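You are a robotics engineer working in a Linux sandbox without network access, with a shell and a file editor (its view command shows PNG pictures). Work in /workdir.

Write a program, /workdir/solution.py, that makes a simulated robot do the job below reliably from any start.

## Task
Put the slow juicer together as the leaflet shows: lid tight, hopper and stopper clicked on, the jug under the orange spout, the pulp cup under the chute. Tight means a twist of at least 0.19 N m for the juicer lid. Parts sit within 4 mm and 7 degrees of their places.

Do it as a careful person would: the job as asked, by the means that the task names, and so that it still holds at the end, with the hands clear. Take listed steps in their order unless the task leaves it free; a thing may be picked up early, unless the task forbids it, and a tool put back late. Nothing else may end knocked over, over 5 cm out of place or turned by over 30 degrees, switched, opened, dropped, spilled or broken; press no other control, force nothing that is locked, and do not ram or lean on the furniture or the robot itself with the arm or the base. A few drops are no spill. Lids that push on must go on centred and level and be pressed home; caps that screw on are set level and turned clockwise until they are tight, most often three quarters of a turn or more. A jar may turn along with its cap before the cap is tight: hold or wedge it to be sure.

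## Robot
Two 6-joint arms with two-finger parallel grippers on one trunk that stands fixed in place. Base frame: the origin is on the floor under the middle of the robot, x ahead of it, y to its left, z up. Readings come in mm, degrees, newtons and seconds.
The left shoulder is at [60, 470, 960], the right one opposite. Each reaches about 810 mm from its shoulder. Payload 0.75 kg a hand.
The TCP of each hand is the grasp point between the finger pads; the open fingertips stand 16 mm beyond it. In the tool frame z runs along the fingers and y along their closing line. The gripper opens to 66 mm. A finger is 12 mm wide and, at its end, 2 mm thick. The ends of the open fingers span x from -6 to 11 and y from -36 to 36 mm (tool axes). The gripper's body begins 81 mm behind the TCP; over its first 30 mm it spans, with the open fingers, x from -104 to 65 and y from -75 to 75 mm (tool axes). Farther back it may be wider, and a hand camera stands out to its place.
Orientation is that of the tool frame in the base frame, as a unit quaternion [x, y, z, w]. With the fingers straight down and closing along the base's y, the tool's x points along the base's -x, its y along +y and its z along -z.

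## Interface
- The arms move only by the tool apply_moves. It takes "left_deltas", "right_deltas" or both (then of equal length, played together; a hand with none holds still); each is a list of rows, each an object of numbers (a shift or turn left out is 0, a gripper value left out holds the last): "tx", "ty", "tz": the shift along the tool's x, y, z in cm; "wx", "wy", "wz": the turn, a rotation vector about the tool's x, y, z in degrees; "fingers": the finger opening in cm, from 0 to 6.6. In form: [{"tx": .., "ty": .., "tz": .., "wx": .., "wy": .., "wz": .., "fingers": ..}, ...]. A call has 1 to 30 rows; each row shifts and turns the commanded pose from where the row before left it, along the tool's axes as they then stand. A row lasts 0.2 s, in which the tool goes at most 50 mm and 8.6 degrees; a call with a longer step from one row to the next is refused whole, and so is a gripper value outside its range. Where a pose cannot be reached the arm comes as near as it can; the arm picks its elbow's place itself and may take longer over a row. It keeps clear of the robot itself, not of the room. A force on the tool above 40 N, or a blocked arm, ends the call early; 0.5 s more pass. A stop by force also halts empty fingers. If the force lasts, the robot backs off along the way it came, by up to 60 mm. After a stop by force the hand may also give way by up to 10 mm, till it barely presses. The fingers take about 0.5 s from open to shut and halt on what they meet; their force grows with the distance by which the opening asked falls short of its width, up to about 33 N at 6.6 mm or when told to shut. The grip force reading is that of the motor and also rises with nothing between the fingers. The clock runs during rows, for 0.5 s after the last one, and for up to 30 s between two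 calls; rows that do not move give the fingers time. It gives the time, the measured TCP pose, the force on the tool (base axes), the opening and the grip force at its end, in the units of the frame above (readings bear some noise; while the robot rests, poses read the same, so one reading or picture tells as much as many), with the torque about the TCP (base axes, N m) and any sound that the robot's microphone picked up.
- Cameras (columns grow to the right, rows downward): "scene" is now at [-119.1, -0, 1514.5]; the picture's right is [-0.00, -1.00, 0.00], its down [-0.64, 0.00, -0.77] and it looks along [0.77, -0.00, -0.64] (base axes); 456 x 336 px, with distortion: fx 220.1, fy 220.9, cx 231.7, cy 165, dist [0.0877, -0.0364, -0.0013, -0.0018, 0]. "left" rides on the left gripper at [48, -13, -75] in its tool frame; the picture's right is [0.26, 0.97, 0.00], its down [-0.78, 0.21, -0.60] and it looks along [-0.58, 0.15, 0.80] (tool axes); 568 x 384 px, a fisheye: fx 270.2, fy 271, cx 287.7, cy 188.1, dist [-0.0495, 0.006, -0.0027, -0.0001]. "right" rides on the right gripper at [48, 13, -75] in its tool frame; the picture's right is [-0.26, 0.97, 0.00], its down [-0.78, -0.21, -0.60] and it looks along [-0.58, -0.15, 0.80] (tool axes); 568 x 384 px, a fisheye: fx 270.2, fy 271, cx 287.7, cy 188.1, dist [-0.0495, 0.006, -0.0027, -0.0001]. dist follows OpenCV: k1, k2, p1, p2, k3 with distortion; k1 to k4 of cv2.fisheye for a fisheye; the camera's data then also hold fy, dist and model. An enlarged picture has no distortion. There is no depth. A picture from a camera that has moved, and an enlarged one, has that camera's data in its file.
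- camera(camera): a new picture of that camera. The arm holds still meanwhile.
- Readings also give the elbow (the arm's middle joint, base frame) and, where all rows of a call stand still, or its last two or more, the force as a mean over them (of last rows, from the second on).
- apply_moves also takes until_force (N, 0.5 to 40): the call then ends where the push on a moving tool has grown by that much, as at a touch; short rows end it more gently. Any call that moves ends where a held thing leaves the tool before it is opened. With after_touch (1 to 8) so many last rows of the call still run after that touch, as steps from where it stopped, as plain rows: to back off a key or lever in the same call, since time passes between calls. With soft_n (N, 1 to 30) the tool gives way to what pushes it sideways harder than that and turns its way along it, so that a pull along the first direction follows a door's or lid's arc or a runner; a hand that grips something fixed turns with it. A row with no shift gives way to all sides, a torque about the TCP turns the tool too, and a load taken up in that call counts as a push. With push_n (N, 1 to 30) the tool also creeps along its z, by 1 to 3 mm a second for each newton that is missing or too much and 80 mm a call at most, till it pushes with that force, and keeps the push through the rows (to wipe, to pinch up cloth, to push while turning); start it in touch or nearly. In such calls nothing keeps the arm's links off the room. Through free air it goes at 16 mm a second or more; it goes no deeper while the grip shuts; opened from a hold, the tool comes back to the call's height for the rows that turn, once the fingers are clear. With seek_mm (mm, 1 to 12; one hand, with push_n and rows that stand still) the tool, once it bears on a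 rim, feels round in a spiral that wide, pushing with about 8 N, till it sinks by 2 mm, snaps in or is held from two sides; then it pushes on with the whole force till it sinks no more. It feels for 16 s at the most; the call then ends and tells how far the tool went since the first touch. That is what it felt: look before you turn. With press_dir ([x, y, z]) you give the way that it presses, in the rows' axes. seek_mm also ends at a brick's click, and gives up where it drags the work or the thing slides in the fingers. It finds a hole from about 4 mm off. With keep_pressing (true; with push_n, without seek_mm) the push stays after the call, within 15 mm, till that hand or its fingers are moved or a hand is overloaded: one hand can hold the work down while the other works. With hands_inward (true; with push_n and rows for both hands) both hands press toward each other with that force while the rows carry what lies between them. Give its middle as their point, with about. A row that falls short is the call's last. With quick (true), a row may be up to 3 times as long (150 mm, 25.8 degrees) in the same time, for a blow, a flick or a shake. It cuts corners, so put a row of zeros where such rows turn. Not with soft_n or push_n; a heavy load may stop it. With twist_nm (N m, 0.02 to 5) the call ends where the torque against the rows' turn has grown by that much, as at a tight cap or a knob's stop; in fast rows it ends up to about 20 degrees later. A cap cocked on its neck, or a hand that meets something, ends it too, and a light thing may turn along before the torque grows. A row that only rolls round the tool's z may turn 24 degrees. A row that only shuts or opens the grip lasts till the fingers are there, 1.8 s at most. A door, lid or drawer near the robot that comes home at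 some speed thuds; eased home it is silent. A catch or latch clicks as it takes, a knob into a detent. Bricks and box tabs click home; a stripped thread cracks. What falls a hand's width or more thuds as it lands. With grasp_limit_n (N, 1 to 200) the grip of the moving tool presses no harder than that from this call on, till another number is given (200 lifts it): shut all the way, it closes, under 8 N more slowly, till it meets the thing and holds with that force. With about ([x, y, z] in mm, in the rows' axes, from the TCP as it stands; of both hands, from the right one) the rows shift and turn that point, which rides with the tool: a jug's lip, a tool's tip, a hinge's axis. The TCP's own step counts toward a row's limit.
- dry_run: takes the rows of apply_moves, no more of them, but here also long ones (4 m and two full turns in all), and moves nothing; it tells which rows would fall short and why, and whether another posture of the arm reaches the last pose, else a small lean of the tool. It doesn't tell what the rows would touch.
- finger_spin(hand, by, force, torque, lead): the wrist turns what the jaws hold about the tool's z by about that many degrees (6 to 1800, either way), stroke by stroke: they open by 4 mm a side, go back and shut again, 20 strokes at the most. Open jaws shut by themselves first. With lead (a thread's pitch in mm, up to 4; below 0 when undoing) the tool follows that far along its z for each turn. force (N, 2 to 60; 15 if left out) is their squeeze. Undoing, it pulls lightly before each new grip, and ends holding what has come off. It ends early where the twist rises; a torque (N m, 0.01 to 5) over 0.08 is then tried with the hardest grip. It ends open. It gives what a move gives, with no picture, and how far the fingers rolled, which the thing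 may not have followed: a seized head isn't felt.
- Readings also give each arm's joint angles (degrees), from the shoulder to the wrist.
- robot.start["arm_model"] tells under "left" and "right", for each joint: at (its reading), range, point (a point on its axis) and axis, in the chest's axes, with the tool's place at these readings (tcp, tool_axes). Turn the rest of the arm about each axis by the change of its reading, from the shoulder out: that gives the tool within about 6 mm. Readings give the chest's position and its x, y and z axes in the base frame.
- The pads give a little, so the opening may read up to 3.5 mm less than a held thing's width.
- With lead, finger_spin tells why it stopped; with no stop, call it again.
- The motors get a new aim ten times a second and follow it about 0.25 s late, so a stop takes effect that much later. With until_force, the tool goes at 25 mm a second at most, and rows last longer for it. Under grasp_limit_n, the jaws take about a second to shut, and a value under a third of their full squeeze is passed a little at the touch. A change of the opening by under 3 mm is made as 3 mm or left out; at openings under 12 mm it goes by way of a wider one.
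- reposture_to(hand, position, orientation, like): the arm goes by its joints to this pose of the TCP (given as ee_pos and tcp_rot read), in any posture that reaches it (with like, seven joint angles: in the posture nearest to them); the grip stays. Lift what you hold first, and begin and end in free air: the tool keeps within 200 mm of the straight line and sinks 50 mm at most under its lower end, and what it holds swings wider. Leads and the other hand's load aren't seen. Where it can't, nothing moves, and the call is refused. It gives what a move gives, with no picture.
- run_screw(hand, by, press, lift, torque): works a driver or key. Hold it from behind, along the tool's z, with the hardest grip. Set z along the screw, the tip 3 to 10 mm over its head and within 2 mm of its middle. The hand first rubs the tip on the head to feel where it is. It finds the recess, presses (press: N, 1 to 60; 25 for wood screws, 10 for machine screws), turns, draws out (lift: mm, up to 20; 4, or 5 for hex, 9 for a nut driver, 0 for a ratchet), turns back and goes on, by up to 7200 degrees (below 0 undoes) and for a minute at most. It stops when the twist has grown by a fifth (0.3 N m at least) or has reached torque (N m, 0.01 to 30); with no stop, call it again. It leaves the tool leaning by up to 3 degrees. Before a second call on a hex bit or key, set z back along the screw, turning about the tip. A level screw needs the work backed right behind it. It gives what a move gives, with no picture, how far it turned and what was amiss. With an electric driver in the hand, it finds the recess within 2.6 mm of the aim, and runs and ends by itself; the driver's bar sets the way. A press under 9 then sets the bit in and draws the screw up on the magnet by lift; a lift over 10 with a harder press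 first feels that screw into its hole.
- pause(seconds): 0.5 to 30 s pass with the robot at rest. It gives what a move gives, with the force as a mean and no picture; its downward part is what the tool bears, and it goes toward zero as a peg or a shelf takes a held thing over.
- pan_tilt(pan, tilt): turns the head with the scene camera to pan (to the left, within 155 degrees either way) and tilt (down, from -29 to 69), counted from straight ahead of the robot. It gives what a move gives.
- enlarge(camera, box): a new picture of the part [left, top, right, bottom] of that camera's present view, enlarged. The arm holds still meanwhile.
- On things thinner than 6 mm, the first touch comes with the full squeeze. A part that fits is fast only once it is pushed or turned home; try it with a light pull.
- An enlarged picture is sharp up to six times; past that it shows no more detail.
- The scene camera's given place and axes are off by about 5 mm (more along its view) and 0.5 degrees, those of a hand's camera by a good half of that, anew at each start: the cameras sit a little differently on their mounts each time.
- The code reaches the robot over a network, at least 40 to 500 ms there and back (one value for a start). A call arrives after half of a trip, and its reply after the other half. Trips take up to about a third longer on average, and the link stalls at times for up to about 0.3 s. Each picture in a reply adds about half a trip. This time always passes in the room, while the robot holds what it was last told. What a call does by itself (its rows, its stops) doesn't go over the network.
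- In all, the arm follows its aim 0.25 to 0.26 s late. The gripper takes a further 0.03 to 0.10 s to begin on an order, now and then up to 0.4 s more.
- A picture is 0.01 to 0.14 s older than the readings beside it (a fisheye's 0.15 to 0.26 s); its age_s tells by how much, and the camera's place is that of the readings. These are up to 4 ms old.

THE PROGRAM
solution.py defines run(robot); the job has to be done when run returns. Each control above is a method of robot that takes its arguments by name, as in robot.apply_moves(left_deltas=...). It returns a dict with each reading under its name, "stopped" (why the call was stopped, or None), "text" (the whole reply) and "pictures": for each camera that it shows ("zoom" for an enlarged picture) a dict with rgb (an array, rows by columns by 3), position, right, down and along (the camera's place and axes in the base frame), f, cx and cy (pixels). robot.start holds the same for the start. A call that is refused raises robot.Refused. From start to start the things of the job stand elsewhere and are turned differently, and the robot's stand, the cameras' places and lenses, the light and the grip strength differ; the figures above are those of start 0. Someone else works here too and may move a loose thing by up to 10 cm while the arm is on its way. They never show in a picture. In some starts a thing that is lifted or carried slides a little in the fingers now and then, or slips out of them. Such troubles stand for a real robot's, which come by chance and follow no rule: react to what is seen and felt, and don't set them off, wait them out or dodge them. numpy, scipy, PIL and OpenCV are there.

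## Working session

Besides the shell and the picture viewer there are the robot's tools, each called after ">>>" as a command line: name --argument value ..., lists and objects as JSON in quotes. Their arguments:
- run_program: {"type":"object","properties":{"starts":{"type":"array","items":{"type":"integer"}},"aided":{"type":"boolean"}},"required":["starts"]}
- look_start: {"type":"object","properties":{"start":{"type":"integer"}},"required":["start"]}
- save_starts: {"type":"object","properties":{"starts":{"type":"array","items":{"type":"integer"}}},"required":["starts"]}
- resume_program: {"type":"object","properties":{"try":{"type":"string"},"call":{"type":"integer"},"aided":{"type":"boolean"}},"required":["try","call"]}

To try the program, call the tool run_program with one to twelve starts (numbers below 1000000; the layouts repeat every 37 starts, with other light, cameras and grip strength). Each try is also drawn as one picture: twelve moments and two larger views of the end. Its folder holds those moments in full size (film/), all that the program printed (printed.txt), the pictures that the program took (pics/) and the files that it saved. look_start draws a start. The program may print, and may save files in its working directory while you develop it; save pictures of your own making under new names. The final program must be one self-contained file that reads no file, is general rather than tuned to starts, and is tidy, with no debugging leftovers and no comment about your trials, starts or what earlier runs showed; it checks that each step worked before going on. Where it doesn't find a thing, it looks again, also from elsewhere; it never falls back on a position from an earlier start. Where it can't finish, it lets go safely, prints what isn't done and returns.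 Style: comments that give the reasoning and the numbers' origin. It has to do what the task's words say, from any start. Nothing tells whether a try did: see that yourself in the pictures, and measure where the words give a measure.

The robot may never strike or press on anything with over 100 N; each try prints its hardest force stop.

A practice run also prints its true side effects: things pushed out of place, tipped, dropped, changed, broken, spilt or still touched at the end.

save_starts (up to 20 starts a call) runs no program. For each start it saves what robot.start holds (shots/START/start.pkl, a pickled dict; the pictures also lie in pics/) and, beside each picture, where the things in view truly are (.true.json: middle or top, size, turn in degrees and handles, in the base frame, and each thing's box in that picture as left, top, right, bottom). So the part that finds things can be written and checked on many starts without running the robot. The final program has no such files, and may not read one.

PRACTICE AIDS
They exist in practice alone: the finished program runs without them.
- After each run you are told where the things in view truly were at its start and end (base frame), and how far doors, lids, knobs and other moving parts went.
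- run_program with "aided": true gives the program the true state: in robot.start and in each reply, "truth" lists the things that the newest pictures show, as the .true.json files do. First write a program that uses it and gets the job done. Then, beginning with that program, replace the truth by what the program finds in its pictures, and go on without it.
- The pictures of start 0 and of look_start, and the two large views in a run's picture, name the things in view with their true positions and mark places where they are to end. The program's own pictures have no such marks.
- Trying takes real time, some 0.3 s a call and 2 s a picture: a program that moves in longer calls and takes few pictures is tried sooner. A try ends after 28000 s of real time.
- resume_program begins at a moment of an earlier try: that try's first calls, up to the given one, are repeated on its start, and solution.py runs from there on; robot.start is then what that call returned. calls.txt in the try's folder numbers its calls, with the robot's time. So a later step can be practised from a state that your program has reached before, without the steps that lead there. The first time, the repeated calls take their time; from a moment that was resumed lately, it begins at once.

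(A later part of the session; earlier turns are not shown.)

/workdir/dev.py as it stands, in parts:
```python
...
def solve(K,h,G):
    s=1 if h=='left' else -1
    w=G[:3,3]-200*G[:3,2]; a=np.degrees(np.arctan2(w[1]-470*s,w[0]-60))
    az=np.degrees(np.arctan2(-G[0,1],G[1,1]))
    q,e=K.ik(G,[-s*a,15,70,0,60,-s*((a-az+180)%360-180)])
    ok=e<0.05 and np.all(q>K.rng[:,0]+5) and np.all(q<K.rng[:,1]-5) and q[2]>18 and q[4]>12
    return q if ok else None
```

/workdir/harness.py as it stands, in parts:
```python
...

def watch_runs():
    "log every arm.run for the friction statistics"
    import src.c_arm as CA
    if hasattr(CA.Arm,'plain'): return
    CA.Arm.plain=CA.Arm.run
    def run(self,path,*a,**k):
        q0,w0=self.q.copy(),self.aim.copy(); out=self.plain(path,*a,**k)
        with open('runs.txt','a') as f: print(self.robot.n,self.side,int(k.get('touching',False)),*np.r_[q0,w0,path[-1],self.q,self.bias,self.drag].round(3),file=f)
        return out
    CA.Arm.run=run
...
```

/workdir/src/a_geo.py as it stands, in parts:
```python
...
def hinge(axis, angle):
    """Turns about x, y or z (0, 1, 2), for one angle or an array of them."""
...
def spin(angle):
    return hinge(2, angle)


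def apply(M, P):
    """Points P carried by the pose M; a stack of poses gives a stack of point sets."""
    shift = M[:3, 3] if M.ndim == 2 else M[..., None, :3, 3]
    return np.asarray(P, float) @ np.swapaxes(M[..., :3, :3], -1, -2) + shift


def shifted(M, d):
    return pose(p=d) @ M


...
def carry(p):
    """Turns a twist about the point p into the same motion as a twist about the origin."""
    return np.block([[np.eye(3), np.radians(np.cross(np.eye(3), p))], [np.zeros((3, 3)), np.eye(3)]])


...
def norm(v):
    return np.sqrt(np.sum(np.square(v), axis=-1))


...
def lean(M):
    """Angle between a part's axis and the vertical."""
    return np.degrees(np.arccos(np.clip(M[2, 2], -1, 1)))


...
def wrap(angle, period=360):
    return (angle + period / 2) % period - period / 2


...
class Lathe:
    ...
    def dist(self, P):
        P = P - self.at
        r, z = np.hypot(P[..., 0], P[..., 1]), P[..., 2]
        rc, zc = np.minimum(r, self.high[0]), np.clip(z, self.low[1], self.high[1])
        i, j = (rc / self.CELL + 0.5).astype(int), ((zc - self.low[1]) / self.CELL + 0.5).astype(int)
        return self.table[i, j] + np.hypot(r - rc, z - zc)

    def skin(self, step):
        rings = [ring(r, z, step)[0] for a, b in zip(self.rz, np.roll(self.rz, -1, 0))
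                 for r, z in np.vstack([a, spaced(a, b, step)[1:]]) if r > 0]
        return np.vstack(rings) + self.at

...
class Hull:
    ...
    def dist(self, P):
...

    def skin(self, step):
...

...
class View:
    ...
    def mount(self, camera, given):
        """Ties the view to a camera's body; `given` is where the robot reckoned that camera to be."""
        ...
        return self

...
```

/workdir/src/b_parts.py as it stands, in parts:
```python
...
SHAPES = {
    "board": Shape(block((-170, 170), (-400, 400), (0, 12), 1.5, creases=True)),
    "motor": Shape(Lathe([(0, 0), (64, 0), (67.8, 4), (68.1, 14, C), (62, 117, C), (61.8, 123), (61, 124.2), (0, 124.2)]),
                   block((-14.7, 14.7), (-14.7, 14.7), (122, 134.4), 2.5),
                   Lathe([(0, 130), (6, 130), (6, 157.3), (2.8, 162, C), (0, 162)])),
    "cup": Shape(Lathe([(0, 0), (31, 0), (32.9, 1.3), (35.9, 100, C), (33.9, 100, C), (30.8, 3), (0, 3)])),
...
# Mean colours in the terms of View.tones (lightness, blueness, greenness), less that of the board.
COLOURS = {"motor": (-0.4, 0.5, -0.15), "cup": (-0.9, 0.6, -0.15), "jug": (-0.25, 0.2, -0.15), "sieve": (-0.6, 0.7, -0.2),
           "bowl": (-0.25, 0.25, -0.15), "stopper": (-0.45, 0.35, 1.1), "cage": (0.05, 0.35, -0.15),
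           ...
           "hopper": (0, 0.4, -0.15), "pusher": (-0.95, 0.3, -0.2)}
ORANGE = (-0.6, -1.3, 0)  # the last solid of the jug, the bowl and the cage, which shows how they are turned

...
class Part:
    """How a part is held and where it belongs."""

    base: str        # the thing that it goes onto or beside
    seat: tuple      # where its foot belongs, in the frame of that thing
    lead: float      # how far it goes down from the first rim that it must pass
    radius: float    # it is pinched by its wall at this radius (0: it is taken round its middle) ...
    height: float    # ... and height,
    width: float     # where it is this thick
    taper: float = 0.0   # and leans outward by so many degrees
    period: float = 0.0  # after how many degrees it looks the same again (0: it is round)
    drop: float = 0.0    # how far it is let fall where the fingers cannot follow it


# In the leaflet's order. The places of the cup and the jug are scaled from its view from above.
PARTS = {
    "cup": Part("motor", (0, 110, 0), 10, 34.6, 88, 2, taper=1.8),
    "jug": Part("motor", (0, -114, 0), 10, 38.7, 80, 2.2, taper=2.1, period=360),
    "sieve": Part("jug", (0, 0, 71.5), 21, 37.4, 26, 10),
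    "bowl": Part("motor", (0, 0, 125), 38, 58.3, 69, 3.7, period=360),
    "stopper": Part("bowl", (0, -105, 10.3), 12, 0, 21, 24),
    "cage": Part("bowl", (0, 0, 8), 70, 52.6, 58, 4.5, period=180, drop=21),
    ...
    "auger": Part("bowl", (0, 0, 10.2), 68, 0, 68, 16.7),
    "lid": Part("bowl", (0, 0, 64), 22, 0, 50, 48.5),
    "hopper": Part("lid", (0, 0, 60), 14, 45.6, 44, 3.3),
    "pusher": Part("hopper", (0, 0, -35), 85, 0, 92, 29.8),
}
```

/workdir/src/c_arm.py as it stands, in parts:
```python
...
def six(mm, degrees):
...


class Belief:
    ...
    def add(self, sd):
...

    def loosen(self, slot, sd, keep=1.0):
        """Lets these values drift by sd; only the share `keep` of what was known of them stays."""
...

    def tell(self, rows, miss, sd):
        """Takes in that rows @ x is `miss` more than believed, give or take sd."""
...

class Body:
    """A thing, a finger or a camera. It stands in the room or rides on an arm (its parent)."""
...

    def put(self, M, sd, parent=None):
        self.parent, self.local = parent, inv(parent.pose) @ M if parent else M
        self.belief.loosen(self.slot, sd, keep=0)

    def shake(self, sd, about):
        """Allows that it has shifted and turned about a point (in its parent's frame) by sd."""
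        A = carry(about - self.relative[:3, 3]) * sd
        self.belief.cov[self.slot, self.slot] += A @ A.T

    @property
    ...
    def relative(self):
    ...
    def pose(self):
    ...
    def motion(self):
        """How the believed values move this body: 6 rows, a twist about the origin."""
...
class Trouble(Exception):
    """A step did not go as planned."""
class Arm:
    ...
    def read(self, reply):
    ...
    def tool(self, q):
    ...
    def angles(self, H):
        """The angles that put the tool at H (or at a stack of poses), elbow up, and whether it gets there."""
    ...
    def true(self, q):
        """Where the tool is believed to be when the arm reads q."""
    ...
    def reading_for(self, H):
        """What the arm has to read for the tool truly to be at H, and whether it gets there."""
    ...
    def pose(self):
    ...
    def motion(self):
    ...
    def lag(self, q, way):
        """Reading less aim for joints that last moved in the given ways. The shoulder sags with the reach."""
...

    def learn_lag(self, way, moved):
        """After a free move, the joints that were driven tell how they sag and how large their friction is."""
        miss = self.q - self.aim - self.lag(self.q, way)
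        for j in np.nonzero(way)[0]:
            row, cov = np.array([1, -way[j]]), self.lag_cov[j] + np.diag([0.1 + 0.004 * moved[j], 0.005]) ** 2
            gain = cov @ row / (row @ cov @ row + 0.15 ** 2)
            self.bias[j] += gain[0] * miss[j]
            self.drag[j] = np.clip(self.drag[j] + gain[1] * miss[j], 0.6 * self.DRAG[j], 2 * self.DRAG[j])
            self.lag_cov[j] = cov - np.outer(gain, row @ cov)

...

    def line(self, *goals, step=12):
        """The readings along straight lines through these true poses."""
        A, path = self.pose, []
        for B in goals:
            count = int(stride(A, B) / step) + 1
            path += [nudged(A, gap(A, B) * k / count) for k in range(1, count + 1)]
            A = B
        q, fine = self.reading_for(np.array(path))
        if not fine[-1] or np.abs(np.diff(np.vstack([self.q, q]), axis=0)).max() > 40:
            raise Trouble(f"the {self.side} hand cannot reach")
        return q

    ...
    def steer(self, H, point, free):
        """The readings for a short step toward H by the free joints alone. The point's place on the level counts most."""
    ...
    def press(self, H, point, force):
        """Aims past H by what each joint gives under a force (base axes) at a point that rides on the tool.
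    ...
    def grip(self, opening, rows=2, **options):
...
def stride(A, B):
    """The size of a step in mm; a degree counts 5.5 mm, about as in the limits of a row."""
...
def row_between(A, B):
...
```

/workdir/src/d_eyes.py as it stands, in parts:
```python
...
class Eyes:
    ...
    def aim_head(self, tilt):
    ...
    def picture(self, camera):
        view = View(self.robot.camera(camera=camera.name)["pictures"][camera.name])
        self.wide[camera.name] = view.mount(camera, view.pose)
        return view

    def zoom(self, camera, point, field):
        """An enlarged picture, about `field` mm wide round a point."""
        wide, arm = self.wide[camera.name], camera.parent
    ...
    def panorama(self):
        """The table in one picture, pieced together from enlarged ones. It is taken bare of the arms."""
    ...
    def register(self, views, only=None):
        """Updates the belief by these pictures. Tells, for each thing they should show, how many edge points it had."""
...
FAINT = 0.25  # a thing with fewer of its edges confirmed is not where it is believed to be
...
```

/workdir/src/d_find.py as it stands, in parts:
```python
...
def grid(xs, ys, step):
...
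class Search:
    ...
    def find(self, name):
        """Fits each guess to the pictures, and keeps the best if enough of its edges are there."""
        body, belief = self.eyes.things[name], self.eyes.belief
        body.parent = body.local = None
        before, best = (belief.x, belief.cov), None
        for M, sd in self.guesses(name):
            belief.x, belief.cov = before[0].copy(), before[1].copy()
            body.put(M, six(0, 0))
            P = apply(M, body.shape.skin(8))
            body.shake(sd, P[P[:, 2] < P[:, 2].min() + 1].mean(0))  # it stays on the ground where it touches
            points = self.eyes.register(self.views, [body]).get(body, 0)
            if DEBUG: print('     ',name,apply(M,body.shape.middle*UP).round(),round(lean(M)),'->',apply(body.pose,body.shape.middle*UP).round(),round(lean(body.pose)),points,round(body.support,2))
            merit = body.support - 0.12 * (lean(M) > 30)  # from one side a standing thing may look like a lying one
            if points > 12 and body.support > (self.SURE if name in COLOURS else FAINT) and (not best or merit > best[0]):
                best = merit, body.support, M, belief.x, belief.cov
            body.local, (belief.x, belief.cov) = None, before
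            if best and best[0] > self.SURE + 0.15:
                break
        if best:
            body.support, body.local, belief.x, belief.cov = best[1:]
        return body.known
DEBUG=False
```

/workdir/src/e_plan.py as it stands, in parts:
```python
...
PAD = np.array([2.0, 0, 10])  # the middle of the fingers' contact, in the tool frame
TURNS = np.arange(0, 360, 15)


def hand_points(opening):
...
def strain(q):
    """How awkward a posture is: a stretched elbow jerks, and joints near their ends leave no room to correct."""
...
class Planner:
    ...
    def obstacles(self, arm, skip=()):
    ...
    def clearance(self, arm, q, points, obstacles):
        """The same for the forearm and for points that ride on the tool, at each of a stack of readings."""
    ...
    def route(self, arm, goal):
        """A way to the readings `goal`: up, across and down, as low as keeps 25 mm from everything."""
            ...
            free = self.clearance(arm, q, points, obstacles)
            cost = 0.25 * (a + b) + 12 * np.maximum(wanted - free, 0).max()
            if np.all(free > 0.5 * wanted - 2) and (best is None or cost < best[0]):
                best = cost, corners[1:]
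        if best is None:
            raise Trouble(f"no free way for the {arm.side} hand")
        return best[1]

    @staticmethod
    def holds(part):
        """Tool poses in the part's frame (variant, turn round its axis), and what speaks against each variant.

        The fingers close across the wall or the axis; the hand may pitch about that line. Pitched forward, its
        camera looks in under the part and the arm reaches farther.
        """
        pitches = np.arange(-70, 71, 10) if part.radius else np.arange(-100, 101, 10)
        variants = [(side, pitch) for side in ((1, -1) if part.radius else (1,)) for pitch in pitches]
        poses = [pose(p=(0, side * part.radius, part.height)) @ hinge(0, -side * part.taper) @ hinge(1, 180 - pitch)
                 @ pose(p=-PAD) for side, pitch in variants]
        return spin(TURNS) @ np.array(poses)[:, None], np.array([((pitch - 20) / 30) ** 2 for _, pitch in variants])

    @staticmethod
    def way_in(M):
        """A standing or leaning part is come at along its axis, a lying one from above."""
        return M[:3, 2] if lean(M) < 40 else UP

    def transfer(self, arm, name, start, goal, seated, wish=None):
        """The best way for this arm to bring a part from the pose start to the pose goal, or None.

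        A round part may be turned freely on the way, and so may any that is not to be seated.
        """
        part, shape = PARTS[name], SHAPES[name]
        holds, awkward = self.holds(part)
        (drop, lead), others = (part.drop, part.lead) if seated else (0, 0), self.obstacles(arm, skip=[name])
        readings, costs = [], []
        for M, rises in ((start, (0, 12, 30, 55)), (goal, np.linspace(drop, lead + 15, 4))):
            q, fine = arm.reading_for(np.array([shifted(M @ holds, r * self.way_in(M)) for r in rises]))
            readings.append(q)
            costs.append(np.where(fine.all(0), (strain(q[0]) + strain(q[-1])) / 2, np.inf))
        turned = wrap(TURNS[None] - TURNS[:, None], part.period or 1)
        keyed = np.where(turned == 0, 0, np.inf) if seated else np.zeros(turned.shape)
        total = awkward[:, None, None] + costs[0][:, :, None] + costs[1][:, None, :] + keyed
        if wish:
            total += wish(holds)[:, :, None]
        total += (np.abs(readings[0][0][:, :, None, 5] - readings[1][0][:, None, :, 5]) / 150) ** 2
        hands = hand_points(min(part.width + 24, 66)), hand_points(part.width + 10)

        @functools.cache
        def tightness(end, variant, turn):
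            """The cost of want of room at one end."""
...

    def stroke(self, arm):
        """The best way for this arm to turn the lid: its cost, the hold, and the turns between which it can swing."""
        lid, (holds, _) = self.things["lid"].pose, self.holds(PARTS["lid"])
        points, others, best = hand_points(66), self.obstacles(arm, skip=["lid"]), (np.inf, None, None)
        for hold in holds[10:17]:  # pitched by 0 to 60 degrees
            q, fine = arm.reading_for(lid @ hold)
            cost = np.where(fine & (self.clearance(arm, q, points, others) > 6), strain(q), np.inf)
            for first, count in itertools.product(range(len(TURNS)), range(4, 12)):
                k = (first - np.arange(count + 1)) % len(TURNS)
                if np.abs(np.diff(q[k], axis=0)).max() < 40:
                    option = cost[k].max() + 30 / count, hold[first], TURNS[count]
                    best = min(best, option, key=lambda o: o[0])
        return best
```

```bash
cd /workdir; python3 - <<'E'
s=open('src/b_parts.py').read()
old=s[s.index('COLOURS = {'):s.index('ORANGE =')]
s=s.replace(old,'''# The plainest come first: they are looked for in this order, and what is found explains its edges away.
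COLOURS = {"motor": (-0.4, 0.5, -0.15), "lid": (-0.6, 0.75, -0.15), "cup": (-0.9, 0.6, -0.15), "sieve": (-0.6, 0.7, -0.2),
           "strainer": (-0.8, 0.35, -0.15), "pusher": (-0.95, 0.3, -0.2), "hopper": (0, 0.4, -0.15),
           "auger": (-0.75, -0.45, -0.1), "cage": (0.05, 0.35, -0.15), "bowl": (-0.25, 0.25, -0.15),
           "jug": (-0.25, 0.2, -0.15), "stopper": (-0.45, 0.35, 1.1)}
''')
s=s.replace('''    drop: float = 0.0    # how far it is let fall where the fingers cannot follow it
''','''    drop: float = 0.0    # how far it is let fall where the fingers cannot follow it
    proud: float = 0.0   # how far above its seat it stays until it is screwed or pressed home
''')
s=s.replace('(0, 110, 0), 10,','(0, 110, 0), 0,').replace('(0, -114, 0), 10,','(0, -114, 0), 0,')
s=s.replace('12, 0, 21, 24),','11.5, 0, 21, 24, proud=1),').replace('(0, 0, 64), 22, 0, 50, 48.5)','(0, 0, 64), 14, 0, 50, 48.5, proud=7)').replace('14, 45.6, 44, 3.3)','14, 45.6, 44, 3.3, proud=1)').replace('(0, 0, -35), 85,','(0, 0, -35), 52,')
open('src/b_parts.py','w').write(s)

s=open('src/c_arm.py').read()
s=s.replace('''    def put(self, M, sd, parent=None):
        self.parent, self.local = parent, inv(parent.pose) @ M if parent else M
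        self.belief.loosen(self.slot, sd, keep=0)

    def shake(self, sd, about):
        """Allows that it has shifted and turned about a point (in its parent's frame) by sd."""
        A = carry(about - self.relative[:3, 3]) * sd
        self.belief.cov[self.slot, self.slot] += A @ A.T
''','''    def put(self, M, sd):
        self.parent, self.local = None, M
        self.belief.loosen(self.slot, sd, keep=0)

    def forget(self):
        self.parent = self.local = None

    def ride(self, parent):
        """Goes over to another parent. Where it is, and how surely, stays the same."""
        M, before, change = self.pose, self.motion(), np.eye(len(self.belief.x))
        self.parent, self.local = parent, inv(parent.pose) @ M if parent else M
        self.belief.x[self.slot] = 0
        after = self.motion()
        change[self.slot] += np.linalg.solve(after[:, self.slot], before - after)
        self.belief.cov = change @ self.belief.cov @ change.T

    def shake(self, sd, about=None):
        """Allows that it has shifted and turned by sd, about its foot or a point in its parent's frame."""
        A = carry(np.zeros(3) if about is None else about - self.relative[:3, 3]) * sd
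        self.belief.cov[self.slot, self.slot] += A @ A.T

    def settle(self, M, sd):
        """Takes in that it has come to rest at M in its parent's frame."""
        self.belief.tell(np.eye(len(self.belief.x))[self.slot], gap(self.relative, M), sd)
''')
old=s[s.index('    def learn_lag('):s.index('    def line(')]
new='''    def learn_lag(self, aim, way, moved):
        """After a free move, the joints that were driven tell how they sag and how large their friction is."""
        miss = self.q - aim - self.lag(self.q, way)
        for j in np.nonzero(way)[0]:
            row, cov = np.array([1, -way[j]]), self.lag_cov[j] + np.diag([0.1 + 0.004 * moved[j], 0.005]) ** 2
            gain = cov @ row / (row @ cov @ row + 0.15 ** 2)
            self.bias[j] += gain[0] * miss[j]
            self.drag[j] = np.clip(self.drag[j] + gain[1] * miss[j], 0.6 * self.DRAG[j], 2 * self.DRAG[j])
            self.lag_cov[j] = cov - np.outer(gain, row @ cov)

    def send(self, rows, **options):
        """One call of apply_moves. Tells why it ended early, if it did."""
        before = self.q
        self.reply = self.robot.apply_moves(**{self.side + "_deltas": rows}, **options)
        self.read(self.reply)
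        keep = 0.98 * np.exp(-np.abs(self.q - before).max() / 40)
        self.belief.loosen(self.play, self.PLAY * np.sqrt(1 - keep ** 2), keep)
        cut = self.reply["stopped"] or ("out of reach" if "out of reach" in self.reply["text"] else None)
        if cut:  # the robot now aims at the pose that it read at the stop, which was a little earlier
            self.aim = self.q - self.lag(self.q, 0)
            self.lag_cov[:, 0, 0] += self.drag ** 2
        return cut

    def steps(self, aims, **options):
        """Sends rows that take the robot's aim through these angles. Tells why they ended early, if they did."""
        poses = [self.tool(self.aim)]
        for a, b in zip([self.aim] + aims, aims):  # a row may go 50 mm
            poses += list(self.tool(np.linspace(a, b, int(stride(self.tool(a), self.tool(b)) / 44) + 2)[1:]))
        rows, self.aim = [row_between(A, B) for A, B in zip(poses, poses[1:])], aims[-1].copy()
        for k in range(0, len(rows), 30):
            cut = self.send(rows[k:k + 30], **options)
            if cut:
                return cut
        return None

    def run(self, path, pace=30, touching=False, **options):
        """Moves so that the arm reads the angles of the path in turn, at `pace` mm a row.

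        Every joint is aimed past its goal by its lag. One that has no way to go is left as it sticks. In free air
        the friction's share is taken back at the end, or the joints would creep on.
        """
        aims, last, since, driven = [self.aim], self.q, self.q, np.zeros(6)
        for goal in path:
            way = np.where(np.abs(goal - since) > 0.08, np.sign(goal - since), 0)
            driven, since = np.where(way != 0, way, driven), np.where(way != 0, goal, since)
            count = int(stride(self.tool(last), self.tool(goal)) / pace) + 1
            for q in np.linspace(last, goal, count + 1)[1:]:
                aims.append(np.where(way != 0, q - self.lag(q, way), aims[-1]))
            last = goal
        before, end = self.q, aims[-1]
        cut = self.steps(aims[1:] + ([end] if touching else [end] * 3 + [end - driven * self.drag]), **options)
        if not cut and not touching:
            self.learn_lag(end, driven, np.abs(self.q - before))
        return cut

    def relax(self):
        """Aims at where the arm is, so that it no longer pushes on what it touches."""
        return self.steps([self.q - self.lag(self.q, 0)])

'''
s=s.replace(old,new)
open('src/c_arm.py','w').write(s)

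s=open('src/d_eyes.py').read()
s=s.replace('''        self.wide[camera.name] = view.mount(camera, view.pose)
        return view
''','''        self.wide[camera.name] = view.mount(camera, view.pose)
        if camera.parent:  # the arm may have crept since it was read
            camera.parent.q = camera.parent.angles(view.pose @ inv(camera.local))[0]
        return view
''')
open('src/d_eyes.py','w').write(s)

s=open('src/d_find.py').read()
s=s.replace("        body.parent = body.local = None\n","        body.forget()\n")
open('src/d_find.py','w').write(s)

s=open('src/e_plan.py').read()
old=s[s.index('    @staticmethod\n    def way_in('):s.index('        total = awkward')]
new='''    @staticmethod
    def way_in(name, M):
        """A part is come at along its axis, but from above if it lies and is taken round its middle."""
        return M[:3, 2] if lean(M) < 40 or PARTS[name].radius else UP

    def transfer(self, arm, name, start, goal, seated, wish=None):
        """The best way for this arm to bring a part from the pose start to the pose goal, or None.

        A round part may be turned freely on the way.
        """
        part, shape = PARTS[name], SHAPES[name]
        holds, awkward = self.holds(part)
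        (drop, lead), others = (part.drop, part.lead) if seated else (0, 0), self.obstacles(arm, skip=[name])
        readings, costs = [], []
        for M, rises in ((start, (0, 12, 30, HOVER)), (goal, np.linspace(drop, lead + 30, 4))):
            q, fine = arm.reading_for(np.array([shifted(M @ holds, r * self.way_in(name, M)) for r in rises]))
            readings.append(q)
            costs.append(np.where(fine.all(0), (strain(q[0]) + strain(q[-1])) / 2, np.inf))
        keyed = np.where(wrap(TURNS[None] - TURNS[:, None], part.period or 1) == 0, 0, np.inf)
'''
s=s.replace(old,new)
s=s.replace("TURNS = np.arange(0, 360, 15)\n","TURNS = np.arange(0, 360, 15)\nHOVER = 55  # from this far off a part is looked at before the fingers go round it\n")
s=s.replace('''    def stroke(self, arm):''','''    def best(self, arms, *job):
        """The cheapest transfer by any of these arms, or None."""
        return min(filter(None, [self.transfer(arm, *job) for arm in arms]), key=lambda way: way.cost, default=None)

    def spots(self, name, near, keep_free):
        """Free places on the board for a part, as poses; roomy ones near the given point come first."""
        board, size = self.things["board"], np.abs(SHAPES[name].box[:, :2]).max()
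        xs, ys = (board.shape.box[:, k] + [size + 8, -size - 7] for k in (0, 1))
        places = apply(board.pose, grid(xs, ys, 25) + board.shape.box[1] * UP)
        taken = [(b.shape, b.pose) for b in self.things.values() if b.known and b.name not in ("board", name)] + keep_free
        P = np.vstack([apply(M, shape.skin(12)) for shape, M in taken])
        room = norm(places[:, None, :2] - P[:, :2]).min(1) - size
        order = np.argsort(norm(places[:, :2] - near[:2]) - 4 * np.minimum(room, 45))
        return [pose(p=places[k]) for k in order if room[k] > 14]

    def stroke(self, arm):''')
s=s.replace("range(4, 12)):","range(3, 8)):")
open('src/e_plan.py','w').write(s)
E
cat > src/f_moves.py <<'E'
from src.e_plan import *
# ----------------------------------------------------------------------------
# Handling: finding, taking and setting down
# ----------------------------------------------------------------------------

class Hands:
    def __init__(self, robot):
        self.robot, self.belief = robot, Belief()
        self.arms = [Arm(robot, side, self.belief) for side in ("left", "right")]
        self.things = {name: Body(self.belief, name, shape) for name, shape in SHAPES.items()}
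        self.eyes = Eyes(robot, self.belief, self.arms, self.things)
        self.planner = Planner(self.arms, self.things)

    def home(self, arm):
        """The readings at which an arm is out of the way and its camera has the juicer in view from the side."""
        side = np.sign(arm.shoulder[1])
        return arm.angles(pose(p=(310, 500 * side, 1060)) @ spin(-88 * side) @ hinge(1, 142))[0]

    def move(self, arm, path, pace=30, **options):
        cut = arm.run(path, pace, **options)
        if cut and arm.held and "left the tool" in cut:
            name = arm.held.name
            arm.held = arm.held.forget()
            raise Trouble(f"the {name} slipped out of the fingers")
        if cut:
            raise Trouble(f"the {arm.side} arm was stopped: {cut}")

    def travel(self, arm, H):
        goal, fine = arm.reading_for(H)
        if not fine:
            raise Trouble(f"the {arm.side} hand cannot reach")
        self.move(arm, self.planner.route(arm, goal), 25 if arm.held else 40)

    def rest(self, arm):
        if np.abs(arm.q - self.home(arm)).max() > 3:
            self.move(arm, self.planner.route(arm, self.home(arm)), 40)
        if arm.opening < 60:  # open fingers hide less
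            arm.grip(66)

    def missing(self):
        return [name for name in ("board", *COLOURS) if not self.things[name].known]

    def check(self, views):
        """Takes in these pictures. Tells which loose things are not where they were, and forgets those places."""
        seen = self.eyes.register(views)
        gone = [body for body, points in seen.items()
                if body.name in PARTS and body.parent is None and points > 40 and body.support < FAINT]
        for body in gone + [body for body in self.things.values() if body.parent in gone]:
            body.forget()
        return gone

    def survey(self):
        """Finds all that is not known: by the head's camera, and then from above by those of the hands."""
        for arm in self.arms:
            self.rest(arm)
        whole, board = self.eyes.panorama(), self.things["board"]
        self.check([whole])
        wanted = self.missing()
        for name in wanted:
            if name != "stopper" and not Search(self.eyes, [whole]).find(name) and name == "board":
                raise Trouble("the board is not to be seen")
        for ahead, aside in ((-110, 330), (-110, 210), (0, 400), (-150, 480)):
            # From one side alone, a small thing or one that seems to lie is easily mistaken.
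            doubtful = [name for name in wanted[wanted[:1] == ["board"]:] if self.doubtful(name)]
            if not doubtful:
                break
            for arm in self.arms:
                side = np.sign(arm.shoulder[1])
                H = pose(p=board.pose[:3, 3] + (ahead, aside * side, 340)) @ hinge(1, 180)
                if arm.reading_for(H)[1]:
                    self.travel(arm, H)
            views = [self.eyes.picture(arm.camera) for arm in self.arms]
            self.check(views)
            for name in [name for name in COLOURS if name in doubtful or not self.things[name].known]:
                Search(self.eyes, [whole] + views).find(name)
            wanted = self.missing()

    def doubtful(self, name):
        body = self.things[name]
        return not body.known or lean(body.pose) > 30 or body.support < 0.6

    def look(self, arm, point, aside=False):
        """Looks at a place with the hand's camera and the head's and, if asked, with the other hand's from the side."""
        if arm.held:
            arm.held.shake(six(0.3, 0.4), PAD)
        places = {body: body.pose[:3, 3] for body in self.things.values() if body.known}
        views = [self.eyes.picture(arm.camera), self.eyes.zoom(self.eyes.head, point, 260)]
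        views += [self.eyes.zoom(other.camera, point, 260) for other in self.arms if aside and other is not arm]
        for body in self.check(views):
            Search(self.eyes, [self.eyes.zoom(self.eyes.head, places[body], 420), views[0]]).find(body.name)
        for sd in (3, 8):
            if arm.held and arm.held.support < 0.45:  # it may have slid in the fingers
                arm.held.shake(six(sd, 1.5 * sd), PAD)
                self.eyes.register(views, [arm.held])

    def trim(self, arm, H, point, within):
        """Lines up a point that rides on the tool, so that a turn of the shoulder alone takes it to its place at H.

        The elbow jerks by a millimetre or two whenever it moves, so it is left as it sticks. Tells the shoulder's angle.
        """
        for attempt in range(5):
            goal = arm.steer(H, point, [0, 1, 3, 4, 5])
            step = np.where(np.arange(6) == 1, arm.q, goal)
            if attempt == 4 or norm(arm.miss(arm.true(step), point)[:2]) < within:
                return goal[1]
            self.move(arm, [step], 8)

    def take_hold(self, arm, name, grasp):
        """Shuts the fingers on a part, with the tool at `grasp` in the part's frame."""
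        body, part = self.things[name], PARTS[name]
        planned = body.pose

        def at(mm):
            return shifted(body.pose @ grasp, mm * self.planner.way_in(name, body.pose))

        arm.grip(min(part.width + 24, 66))
        self.travel(arm, at(HOVER))
        if body.parent is None:
            body.shake([2, 2, 0.3, 0.3, 0.3, 0.5] if lean(planned) < 3 else six(2, 3))
        for mm in (18, 0):
            self.look(arm, apply(body.pose, body.shape.middle))
            if not body.known or stride(planned, body.pose @ spin(0 if part.period else -yaw(inv(planned) @ body.pose))) > 45:
                raise Trouble(f"the {name} is not where it was")
            path = arm.line(at(mm))
            if self.planner.clearance(arm, path, hand_points(arm.opening), self.planner.obstacles(arm, [name])).min() < -1:
                raise Trouble(f"there is no room for the fingers at the {name}")
            self.move(arm, path, 12)
        for _ in range(2):
            if norm(arm.miss(at(0), PAD)[:3]) > 1.5:
                self.move(arm, [arm.steer(at(0), PAD, [0, 1, 3, 4, 5])], 8)
        arm.grip(0, 4)
        if not part.width - 4.5 < arm.opening < part.width + 4:
            raise Trouble(f"the fingers did not shut on the {name} as they should")

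    def pick(self, arm, name, grasp):
        body = self.things[name]
        self.take_hold(arm, name, grasp)
        arm.held, arm.taken_from = body, body.pose
        body.ride(arm)
        self.move(arm, arm.line(shifted(arm.pose, 40 * UP)), 10)
        body.shake(six(1.5, 3), PAD)
        self.look(arm, apply(body.pose, body.shape.middle))
        if body.support < FAINT:
            raise Trouble(f"the {name} did not come along")

    def lower(self, arm, at, point, end):
        """Goes down in short steps to the height `end`, or until it lags behind them. Tells the height reached."""
        def height():
            return -arm.miss(at(0), point)[2]

        aim = height()
        while aim > end and height() < aim + 3.5:
            aim = max(min(aim, height()) - 4.5, end)
            self.move(arm, arm.line(at(aim)), 5, touching=True)
        return height()

    def enter(self, arm, at, point, height):
        """Lines up just above a height, by pictures from three sides, and goes 4 mm below it by the shoulder alone."""
        self.move(arm, arm.line(at(height + 8)), 10)
        for _ in range(3):
            before = arm.q
            self.look(arm, apply(arm.pose, point()), aside=True)
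            if abs(arm.miss(at(height + 8), point())[2]) > 4 or norm(arm.miss(at(height), point())[:2]) > 5:
                self.move(arm, arm.line(at(height + 8)), 8)
            shoulder = self.trim(arm, at(height), point(), 0.4)
            if np.abs(arm.q - before).max() < 0.3:
                break
        beyond = np.degrees(4 / norm(arm.pose[:2, 3] - arm.shoulder[:2]))
        self.move(arm, [np.where(np.arange(6) == 1, shoulder + beyond, arm.q)], 3, touching=True)

    def let_go(self, arm, width, way):
        """Opens the fingers a little and draws them back."""
        arm.relax()
        arm.grip(min(width + 11, 66), 3, grasp_limit_n=200)
        if arm.held:
            arm.held.ride(None)
            arm.held.shake([1.5, 1.5, 1.5, 1.5, 1.5, 2])
            arm.held = None
        self.move(arm, arm.line(shifted(arm.pose, 45 * way)), 10)

    def set_down(self, arm, goal):
        """Stands what the hand holds at a free place."""
        body = arm.held

        def at(mm):
            return shifted(goal, mm * UP) @ inv(body.relative)

        self.travel(arm, at(30))
        body.shake(six(1, 2), PAD)
        self.look(arm, goal[:3, 3])
        self.move(arm, arm.line(at(6)), 8)
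        self.lower(arm, at, body.relative[:3, 3], -2.5)
        self.let_go(arm, PARTS[body.name].width, self.planner.way_in(body.name, goal))
        body.settle(goal, [20, 20, 0.3, 0.3, 0.3, 20] if lean(goal) < 3 else six(20, 20))
        self.look(arm, goal[:3, 3])
E
cat > src/g_job.py <<'E'
from src.f_moves import *
# ----------------------------------------------------------------------------
# The job
# ----------------------------------------------------------------------------

# How the two parts that click are pressed: the opening of the fingers, the point of the tool that bears, and the pitch.
# The shut tips bear on the stopper's cap. The open fingers wedge in the hopper's rim, so that it is pressed evenly.
PRESSES = {"stopper": (0, np.array([3.6, 0, 16]), 20), "hopper": (66, np.array([11, 0, -4.0]), 35)}


class Job(Hands):
    def __init__(self, robot):
        super().__init__(robot)
        self.fast = set()  # the parts that have clicked or are tight
        self.tries = dict.fromkeys(PARTS, 0)

    def seat(self, name):
        """Where a part belongs. What stands beside the motor stands on the board, so only the motor's turn counts."""
        part = PARTS[name]
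        return self.things[part.base].pose @ pose(p=part.seat)

    def sits(self, name, above=0.0, within=2.5):
        """Whether the part is at its place, or up to so many mm above it. The job allows 4 mm and 7 degrees."""
        part, body = PARTS[name], self.things[name]
        if not (body.known and self.things[part.base].known):
            return False
        off = inv(self.seat(name)) @ body.pose
        turned = abs(wrap(yaw(off), part.period)) if part.period and name != "cage" else 0
        return norm(off[:3, 3] - np.clip(off[2, 3], 0, above) * UP) < within and max(lean(off), turned) < 1.8 * within

    def placed(self, name):
        return self.sits(name, PARTS[name].proud, min(2.4 + 0.4 * self.tries[name], 3.6))

    def done(self, name):
        return self.placed(name) and (name in self.fast or not PARTS[name].proud)

    def idle(self, arm):
        return self.arms[arm is self.arms[0]]

    def shift(self, name, onward=None):
        """Moves a part to a free spot: out of the way, or to where one of the arms `onward` can take it to its place."""
        body, options = self.things[name], []
        keep_free = [(SHAPES[other], self.seat(other)) for other in ("cup", "jug") if other != name]
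        near = (body.pose[:3, 3] + self.seat(name)[:3, 3]) / 2 if onward else body.pose[:3, 3]
        for spot in self.planner.spots(name, near, keep_free)[:60:2]:
            for turn in (0, 0.5) if PARTS[name].period else (1,):
                goal = spot @ spin(turn * yaw(body.pose))
                second = onward and self.planner.best(onward, name, goal, self.seat(name), True)
                first = (second or not onward) and self.planner.best(self.arms, name, body.pose, goal, False)
                if first:
                    options.append((first.cost + (second.cost if onward else 0), first, goal))
            if len(options) > 5 or any(option[0] < 4 for option in options):
                break
        if not options:
            raise Trouble(f"there is no way to move the {name}")
        _, way, goal = min(options, key=lambda option: option[0])
        self.rest(self.idle(way.arm))
        self.pick(way.arm, name, way.grasp)
        self.set_down(way.arm, goal @ spin(way.turn))

    def in_the_way(self, name):
        """The loose parts that stand in this one's place."""
        P = apply(self.seat(name), SHAPES[name].skin(8))
        return [other for other, body in self.things.items() if other in PARTS and other != name and body.known
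                and body.parent is None and not self.placed(other) and body.shape.dist(apply(inv(body.pose), P)).min() < 8]

    def steady_bowl(self):
        """The bowl only stands on the motor and tips when its spout is pressed, so the left hand holds its far rim."""
        arm, bowl = self.arms[0], self.things["bowl"]
        way = self.planner.transfer(arm, "bowl", bowl.pose, bowl.pose, False,
                                    lambda holds: np.where(apply(holds, PAD[None])[..., 0, 1] > 45, 0, np.inf))
        if way is None:
            raise Trouble("the bowl cannot be held")
        self.take_hold(arm, "bowl", way.grasp)
        bowl.shake(six(0.7, 0.7))

    def insert(self, arm, name, turn):
        """Brings the part that the hand holds to its place and lets it go."""
        part, body = PARTS[name], self.things[name]

        def at(mm):
            return self.seat(name) @ pose(p=mm * UP) @ spin(turn) @ inv(body.relative)

        def foot():
            return body.relative[:3, 3]

        self.travel(arm, at(part.lead + 28))
        body.shake(six(1, 2), PAD)
        self.look(arm, body.pose[:3, 3], aside=True)
        end = part.drop or part.proud - 3
        for attempt in range(5):
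            if body.support < FAINT or not self.things[part.base].known or self.in_the_way(name):
                raise Trouble(f"the {name} or its place is not as it was")
            self.enter(arm, at, foot, part.lead)
            height = self.lower(arm, at, foot(), end)
            if name == "auger":  # it stays on top of the six-sided shaft until its socket is turned to fit
                sense = min((1, -1), key=lambda s: strain(arm.reading_for(self.seat(name) @ spin(turn + 65 * s)
                                                                         @ inv(body.relative))[0]))
                for _ in range(13):
                    if 5 < height < 30:
                        turn += 5 * sense
                        height = self.lower(arm, at, foot(), end)
            arm.relax()
            body.shake(six(1, 2), PAD)
            self.look(arm, body.pose[:3, 3], aside=True)
            if self.sits(name, part.drop + part.proud + 1, 3.5):
                break
        else:
            raise Trouble(f"the {name} does not go in")
        self.let_go(arm, part.width, UP)
        self.verify(arm, name)

    def verify(self, arm, name):
        """Looks whether a part that was let go is at its place; if so, it is reckoned as one with what carries it."""
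        part, body = PARTS[name], self.things[name]
        rest = pose(p=part.seat + (name not in self.fast) * part.proud * UP)
        body.ride(self.things[part.base])
        body.local = shifted(body.local, (rest[2, 3] - body.local[2, 3]) * UP)
        body.shake([1, 1, 2, 2, 2, 1] if part.lead else six(0, 0))
        self.look(arm, apply(body.pose, body.shape.middle), aside=True)
        if not self.placed(name) or body.support < FAINT:
            body.ride(None)
            raise Trouble(f"the {name} does not sit right")
        if part.lead:
            body.settle(rest @ spin(yaw(body.relative)), [0.6, 0.6, 0.5, 0.4, 0.4, 20])
        else:
            body.ride(None)

    def click(self, arm, name):
        """Presses a part that sits loosely, ever harder, until it is heard to snap home. That takes about 20 N."""
        body, (opening, point, pitch) = self.things[name], PRESSES[name]

        def at(mm):
            top = apply(body.pose, body.shape.box[1] * UP) + mm * UP
            heading = np.degrees(np.arctan2(*(top - arm.shoulder)[1::-1]))
            return pose(p=top) @ spin(heading) @ hinge(1, 180 - pitch) @ pose(p=-point)

        arm.grip(opening)
        self.travel(arm, at(35))
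        self.look(arm, body.pose[:3, 3], aside=True)
        self.enter(arm, at, lambda: point, 1)
        for force in (3, 8, 13, 18, 23, 28, 33):
            cut = arm.press(at(max(-arm.miss(at(0), point)[2], -3)), point, -force * UP)
            if "snap" in arm.reply["text"]:
                self.fast.add(name)
            if cut or name in self.fast or norm(arm.miss(at(0), point)[:3]) > 7:
                break
        self.move(arm, arm.line(at(40)), 10)
        self.verify(arm, name)
        if name not in self.fast:
            raise Trouble(f"the {name} did not click")

    def tighten(self):
        """Turns the lid clockwise, stroke by stroke, until it has twice stopped the hand."""
        lid = self.things["lid"]
        (_, hold, swing), arm = min(((self.planner.stroke(arm), arm) for arm in self.arms), key=lambda o: o[0][0])
        if hold is None:
            raise Trouble("the lid cannot be turned")
        heading, stops, turned = yaw(lid.pose), 0, 0

        def at(angle, mm=0.0):
            return pose(p=lid.pose[:3, 3] + mm * UP) @ spin(heading - angle) @ hold

        self.rest(self.idle(arm))
        arm.grip(66)
        self.travel(arm, at(0, HOVER))
        self.look(arm, lid.pose[:3, 3], aside=True)
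        self.move(arm, arm.line(at(0)), 12)
        while stops < 2 and turned < 480:
            self.look(arm, lid.pose[:3, 3], aside=True)
            self.move(arm, [arm.steer(at(0), PAD, [0, 1, 3, 4, 5])], 8)
            arm.grip(0, 6, grasp_limit_n=14)
            for angle in np.arange(15, swing + 1, 15):
                cut = arm.run(arm.line(at(angle, -angle / 45)), 15, touching=True, twist_nm=0.26)
                turned += 15
                if DEBUG: print('   turn',turned,cut,arm.miss(at(angle),PAD),arm.reply[arm.side+'_torque'])
                if cut or norm(arm.miss(at(angle), PAD)[:2]) > 5:
                    break
            arm.relax()
            arm.grip(66, 3, grasp_limit_n=200)
            lid.local = shifted(lid.relative, -min(angle / 45, max(lid.relative[2, 3] - PARTS["lid"].seat[2], 0)) * UP)
            self.belief.x[lid.slot] = 0
            lid.shake([0.5, 0.5, 1.5, 0.3, 0.3, 0])
            self.things["bowl"].shake([0.4, 0.4, 0.1, 0.2, 0.2, 1.5])
            self.move(arm, arm.line(*[at(a) for a in np.arange(angle - 15, -1, -15)]), 30)
            stops += bool(cut) and self.sits("lid")
        self.move(arm, arm.line(at(0, HOVER)), 12)
        if stops:
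            self.fast.add("lid")
        self.verify(arm, "lid")
        if not stops:
            raise Trouble("the lid does not get tight")

    def fit(self, name):
        """Does what is still to do of one step of the leaflet."""
        body, (left, right) = self.things[name], self.arms
        arms, way = [right] if name == "stopper" else self.arms, None
        if not self.placed(name):
            self.fast.discard(name)
            for other in self.in_the_way(name):
                self.shift(other)
            way = self.planner.best(arms, name, body.pose, self.seat(name), True)
            if way is None or way.cost > 25:
                self.shift(name, arms)
                way = body.known and self.planner.best(arms, name, body.pose, self.seat(name), True)
            if not way:
                raise Trouble(f"there is no way to bring the {name} to its place")
            self.rest(self.idle(way.arm))
            self.pick(way.arm, name, way.grasp)
        if name == "stopper":
            self.steady_bowl()
        if way:
            self.insert(way.arm, name, way.turn)
        if name == "stopper":
            self.click(right, name)
            self.let_go(left, PARTS["bowl"].width, UP)
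        elif name == "hopper":
            arm = min(self.arms, key=lambda arm: norm(arm.shoulder - body.pose[:3, 3]))
            self.rest(self.idle(arm))
            self.click(arm, name)
        elif name == "lid":
            self.tighten()

    def recover(self):
        """Empties both hands without dropping anything, and draws them back."""
        for arm in sorted(self.arms, key=lambda arm: not arm.held):
            try:
                if arm.held:
                    self.set_down(arm, arm.taken_from)
                elif np.abs(arm.q - self.home(arm)).max() > 3:
                    self.let_go(arm, arm.opening, UP)
            except Trouble as trouble:
                print(f"While clearing the hands: {trouble}.")

    def next_step(self):
        return next((name for name in PARTS if not self.done(name) and self.tries[name] < 5), None)

    def assemble(self):
        for arm in self.arms:  # they start high above everything
            self.move(arm, [self.home(arm)], 40)
        self.eyes.aim_head(55)
        checked = False
        for _ in range(60):
            try:
                if self.missing() or not (self.next_step() or checked):
                    self.survey()
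                    checked = True
                name = self.next_step()
                if name is None:
                    break
                self.tries[name] += 1
                if not (self.things[name].known and self.things[PARTS[name].base].known):
                    raise Trouble(f"the {name} is not to be found")
                checked = False
                self.fit(name)
            except (Trouble, self.robot.Refused) as trouble:
                print(f"Trying again: {trouble}.")
                self.recover()
        for arm in self.arms:
            self.rest(arm)
        undone = [name for name in PARTS if not self.done(name)]
        print("Not done: " + ", ".join(undone) + "." if undone else "The juicer is put together.")


def run(robot):
    Job(robot).assemble()
E
python3 - <<'E'
s=open('/workdir/harness.py').read()
print(s[s.index('def watch_runs'):][:200])
E
```

```text
def watch_runs():
    "log every arm.run for the friction statistics"
    import src.c_arm as CA
    if hasattr(CA.Arm,'plain'): return
    CA.Arm.plain=CA.Arm.run
    def run(self,path,*a,**k):
     
```

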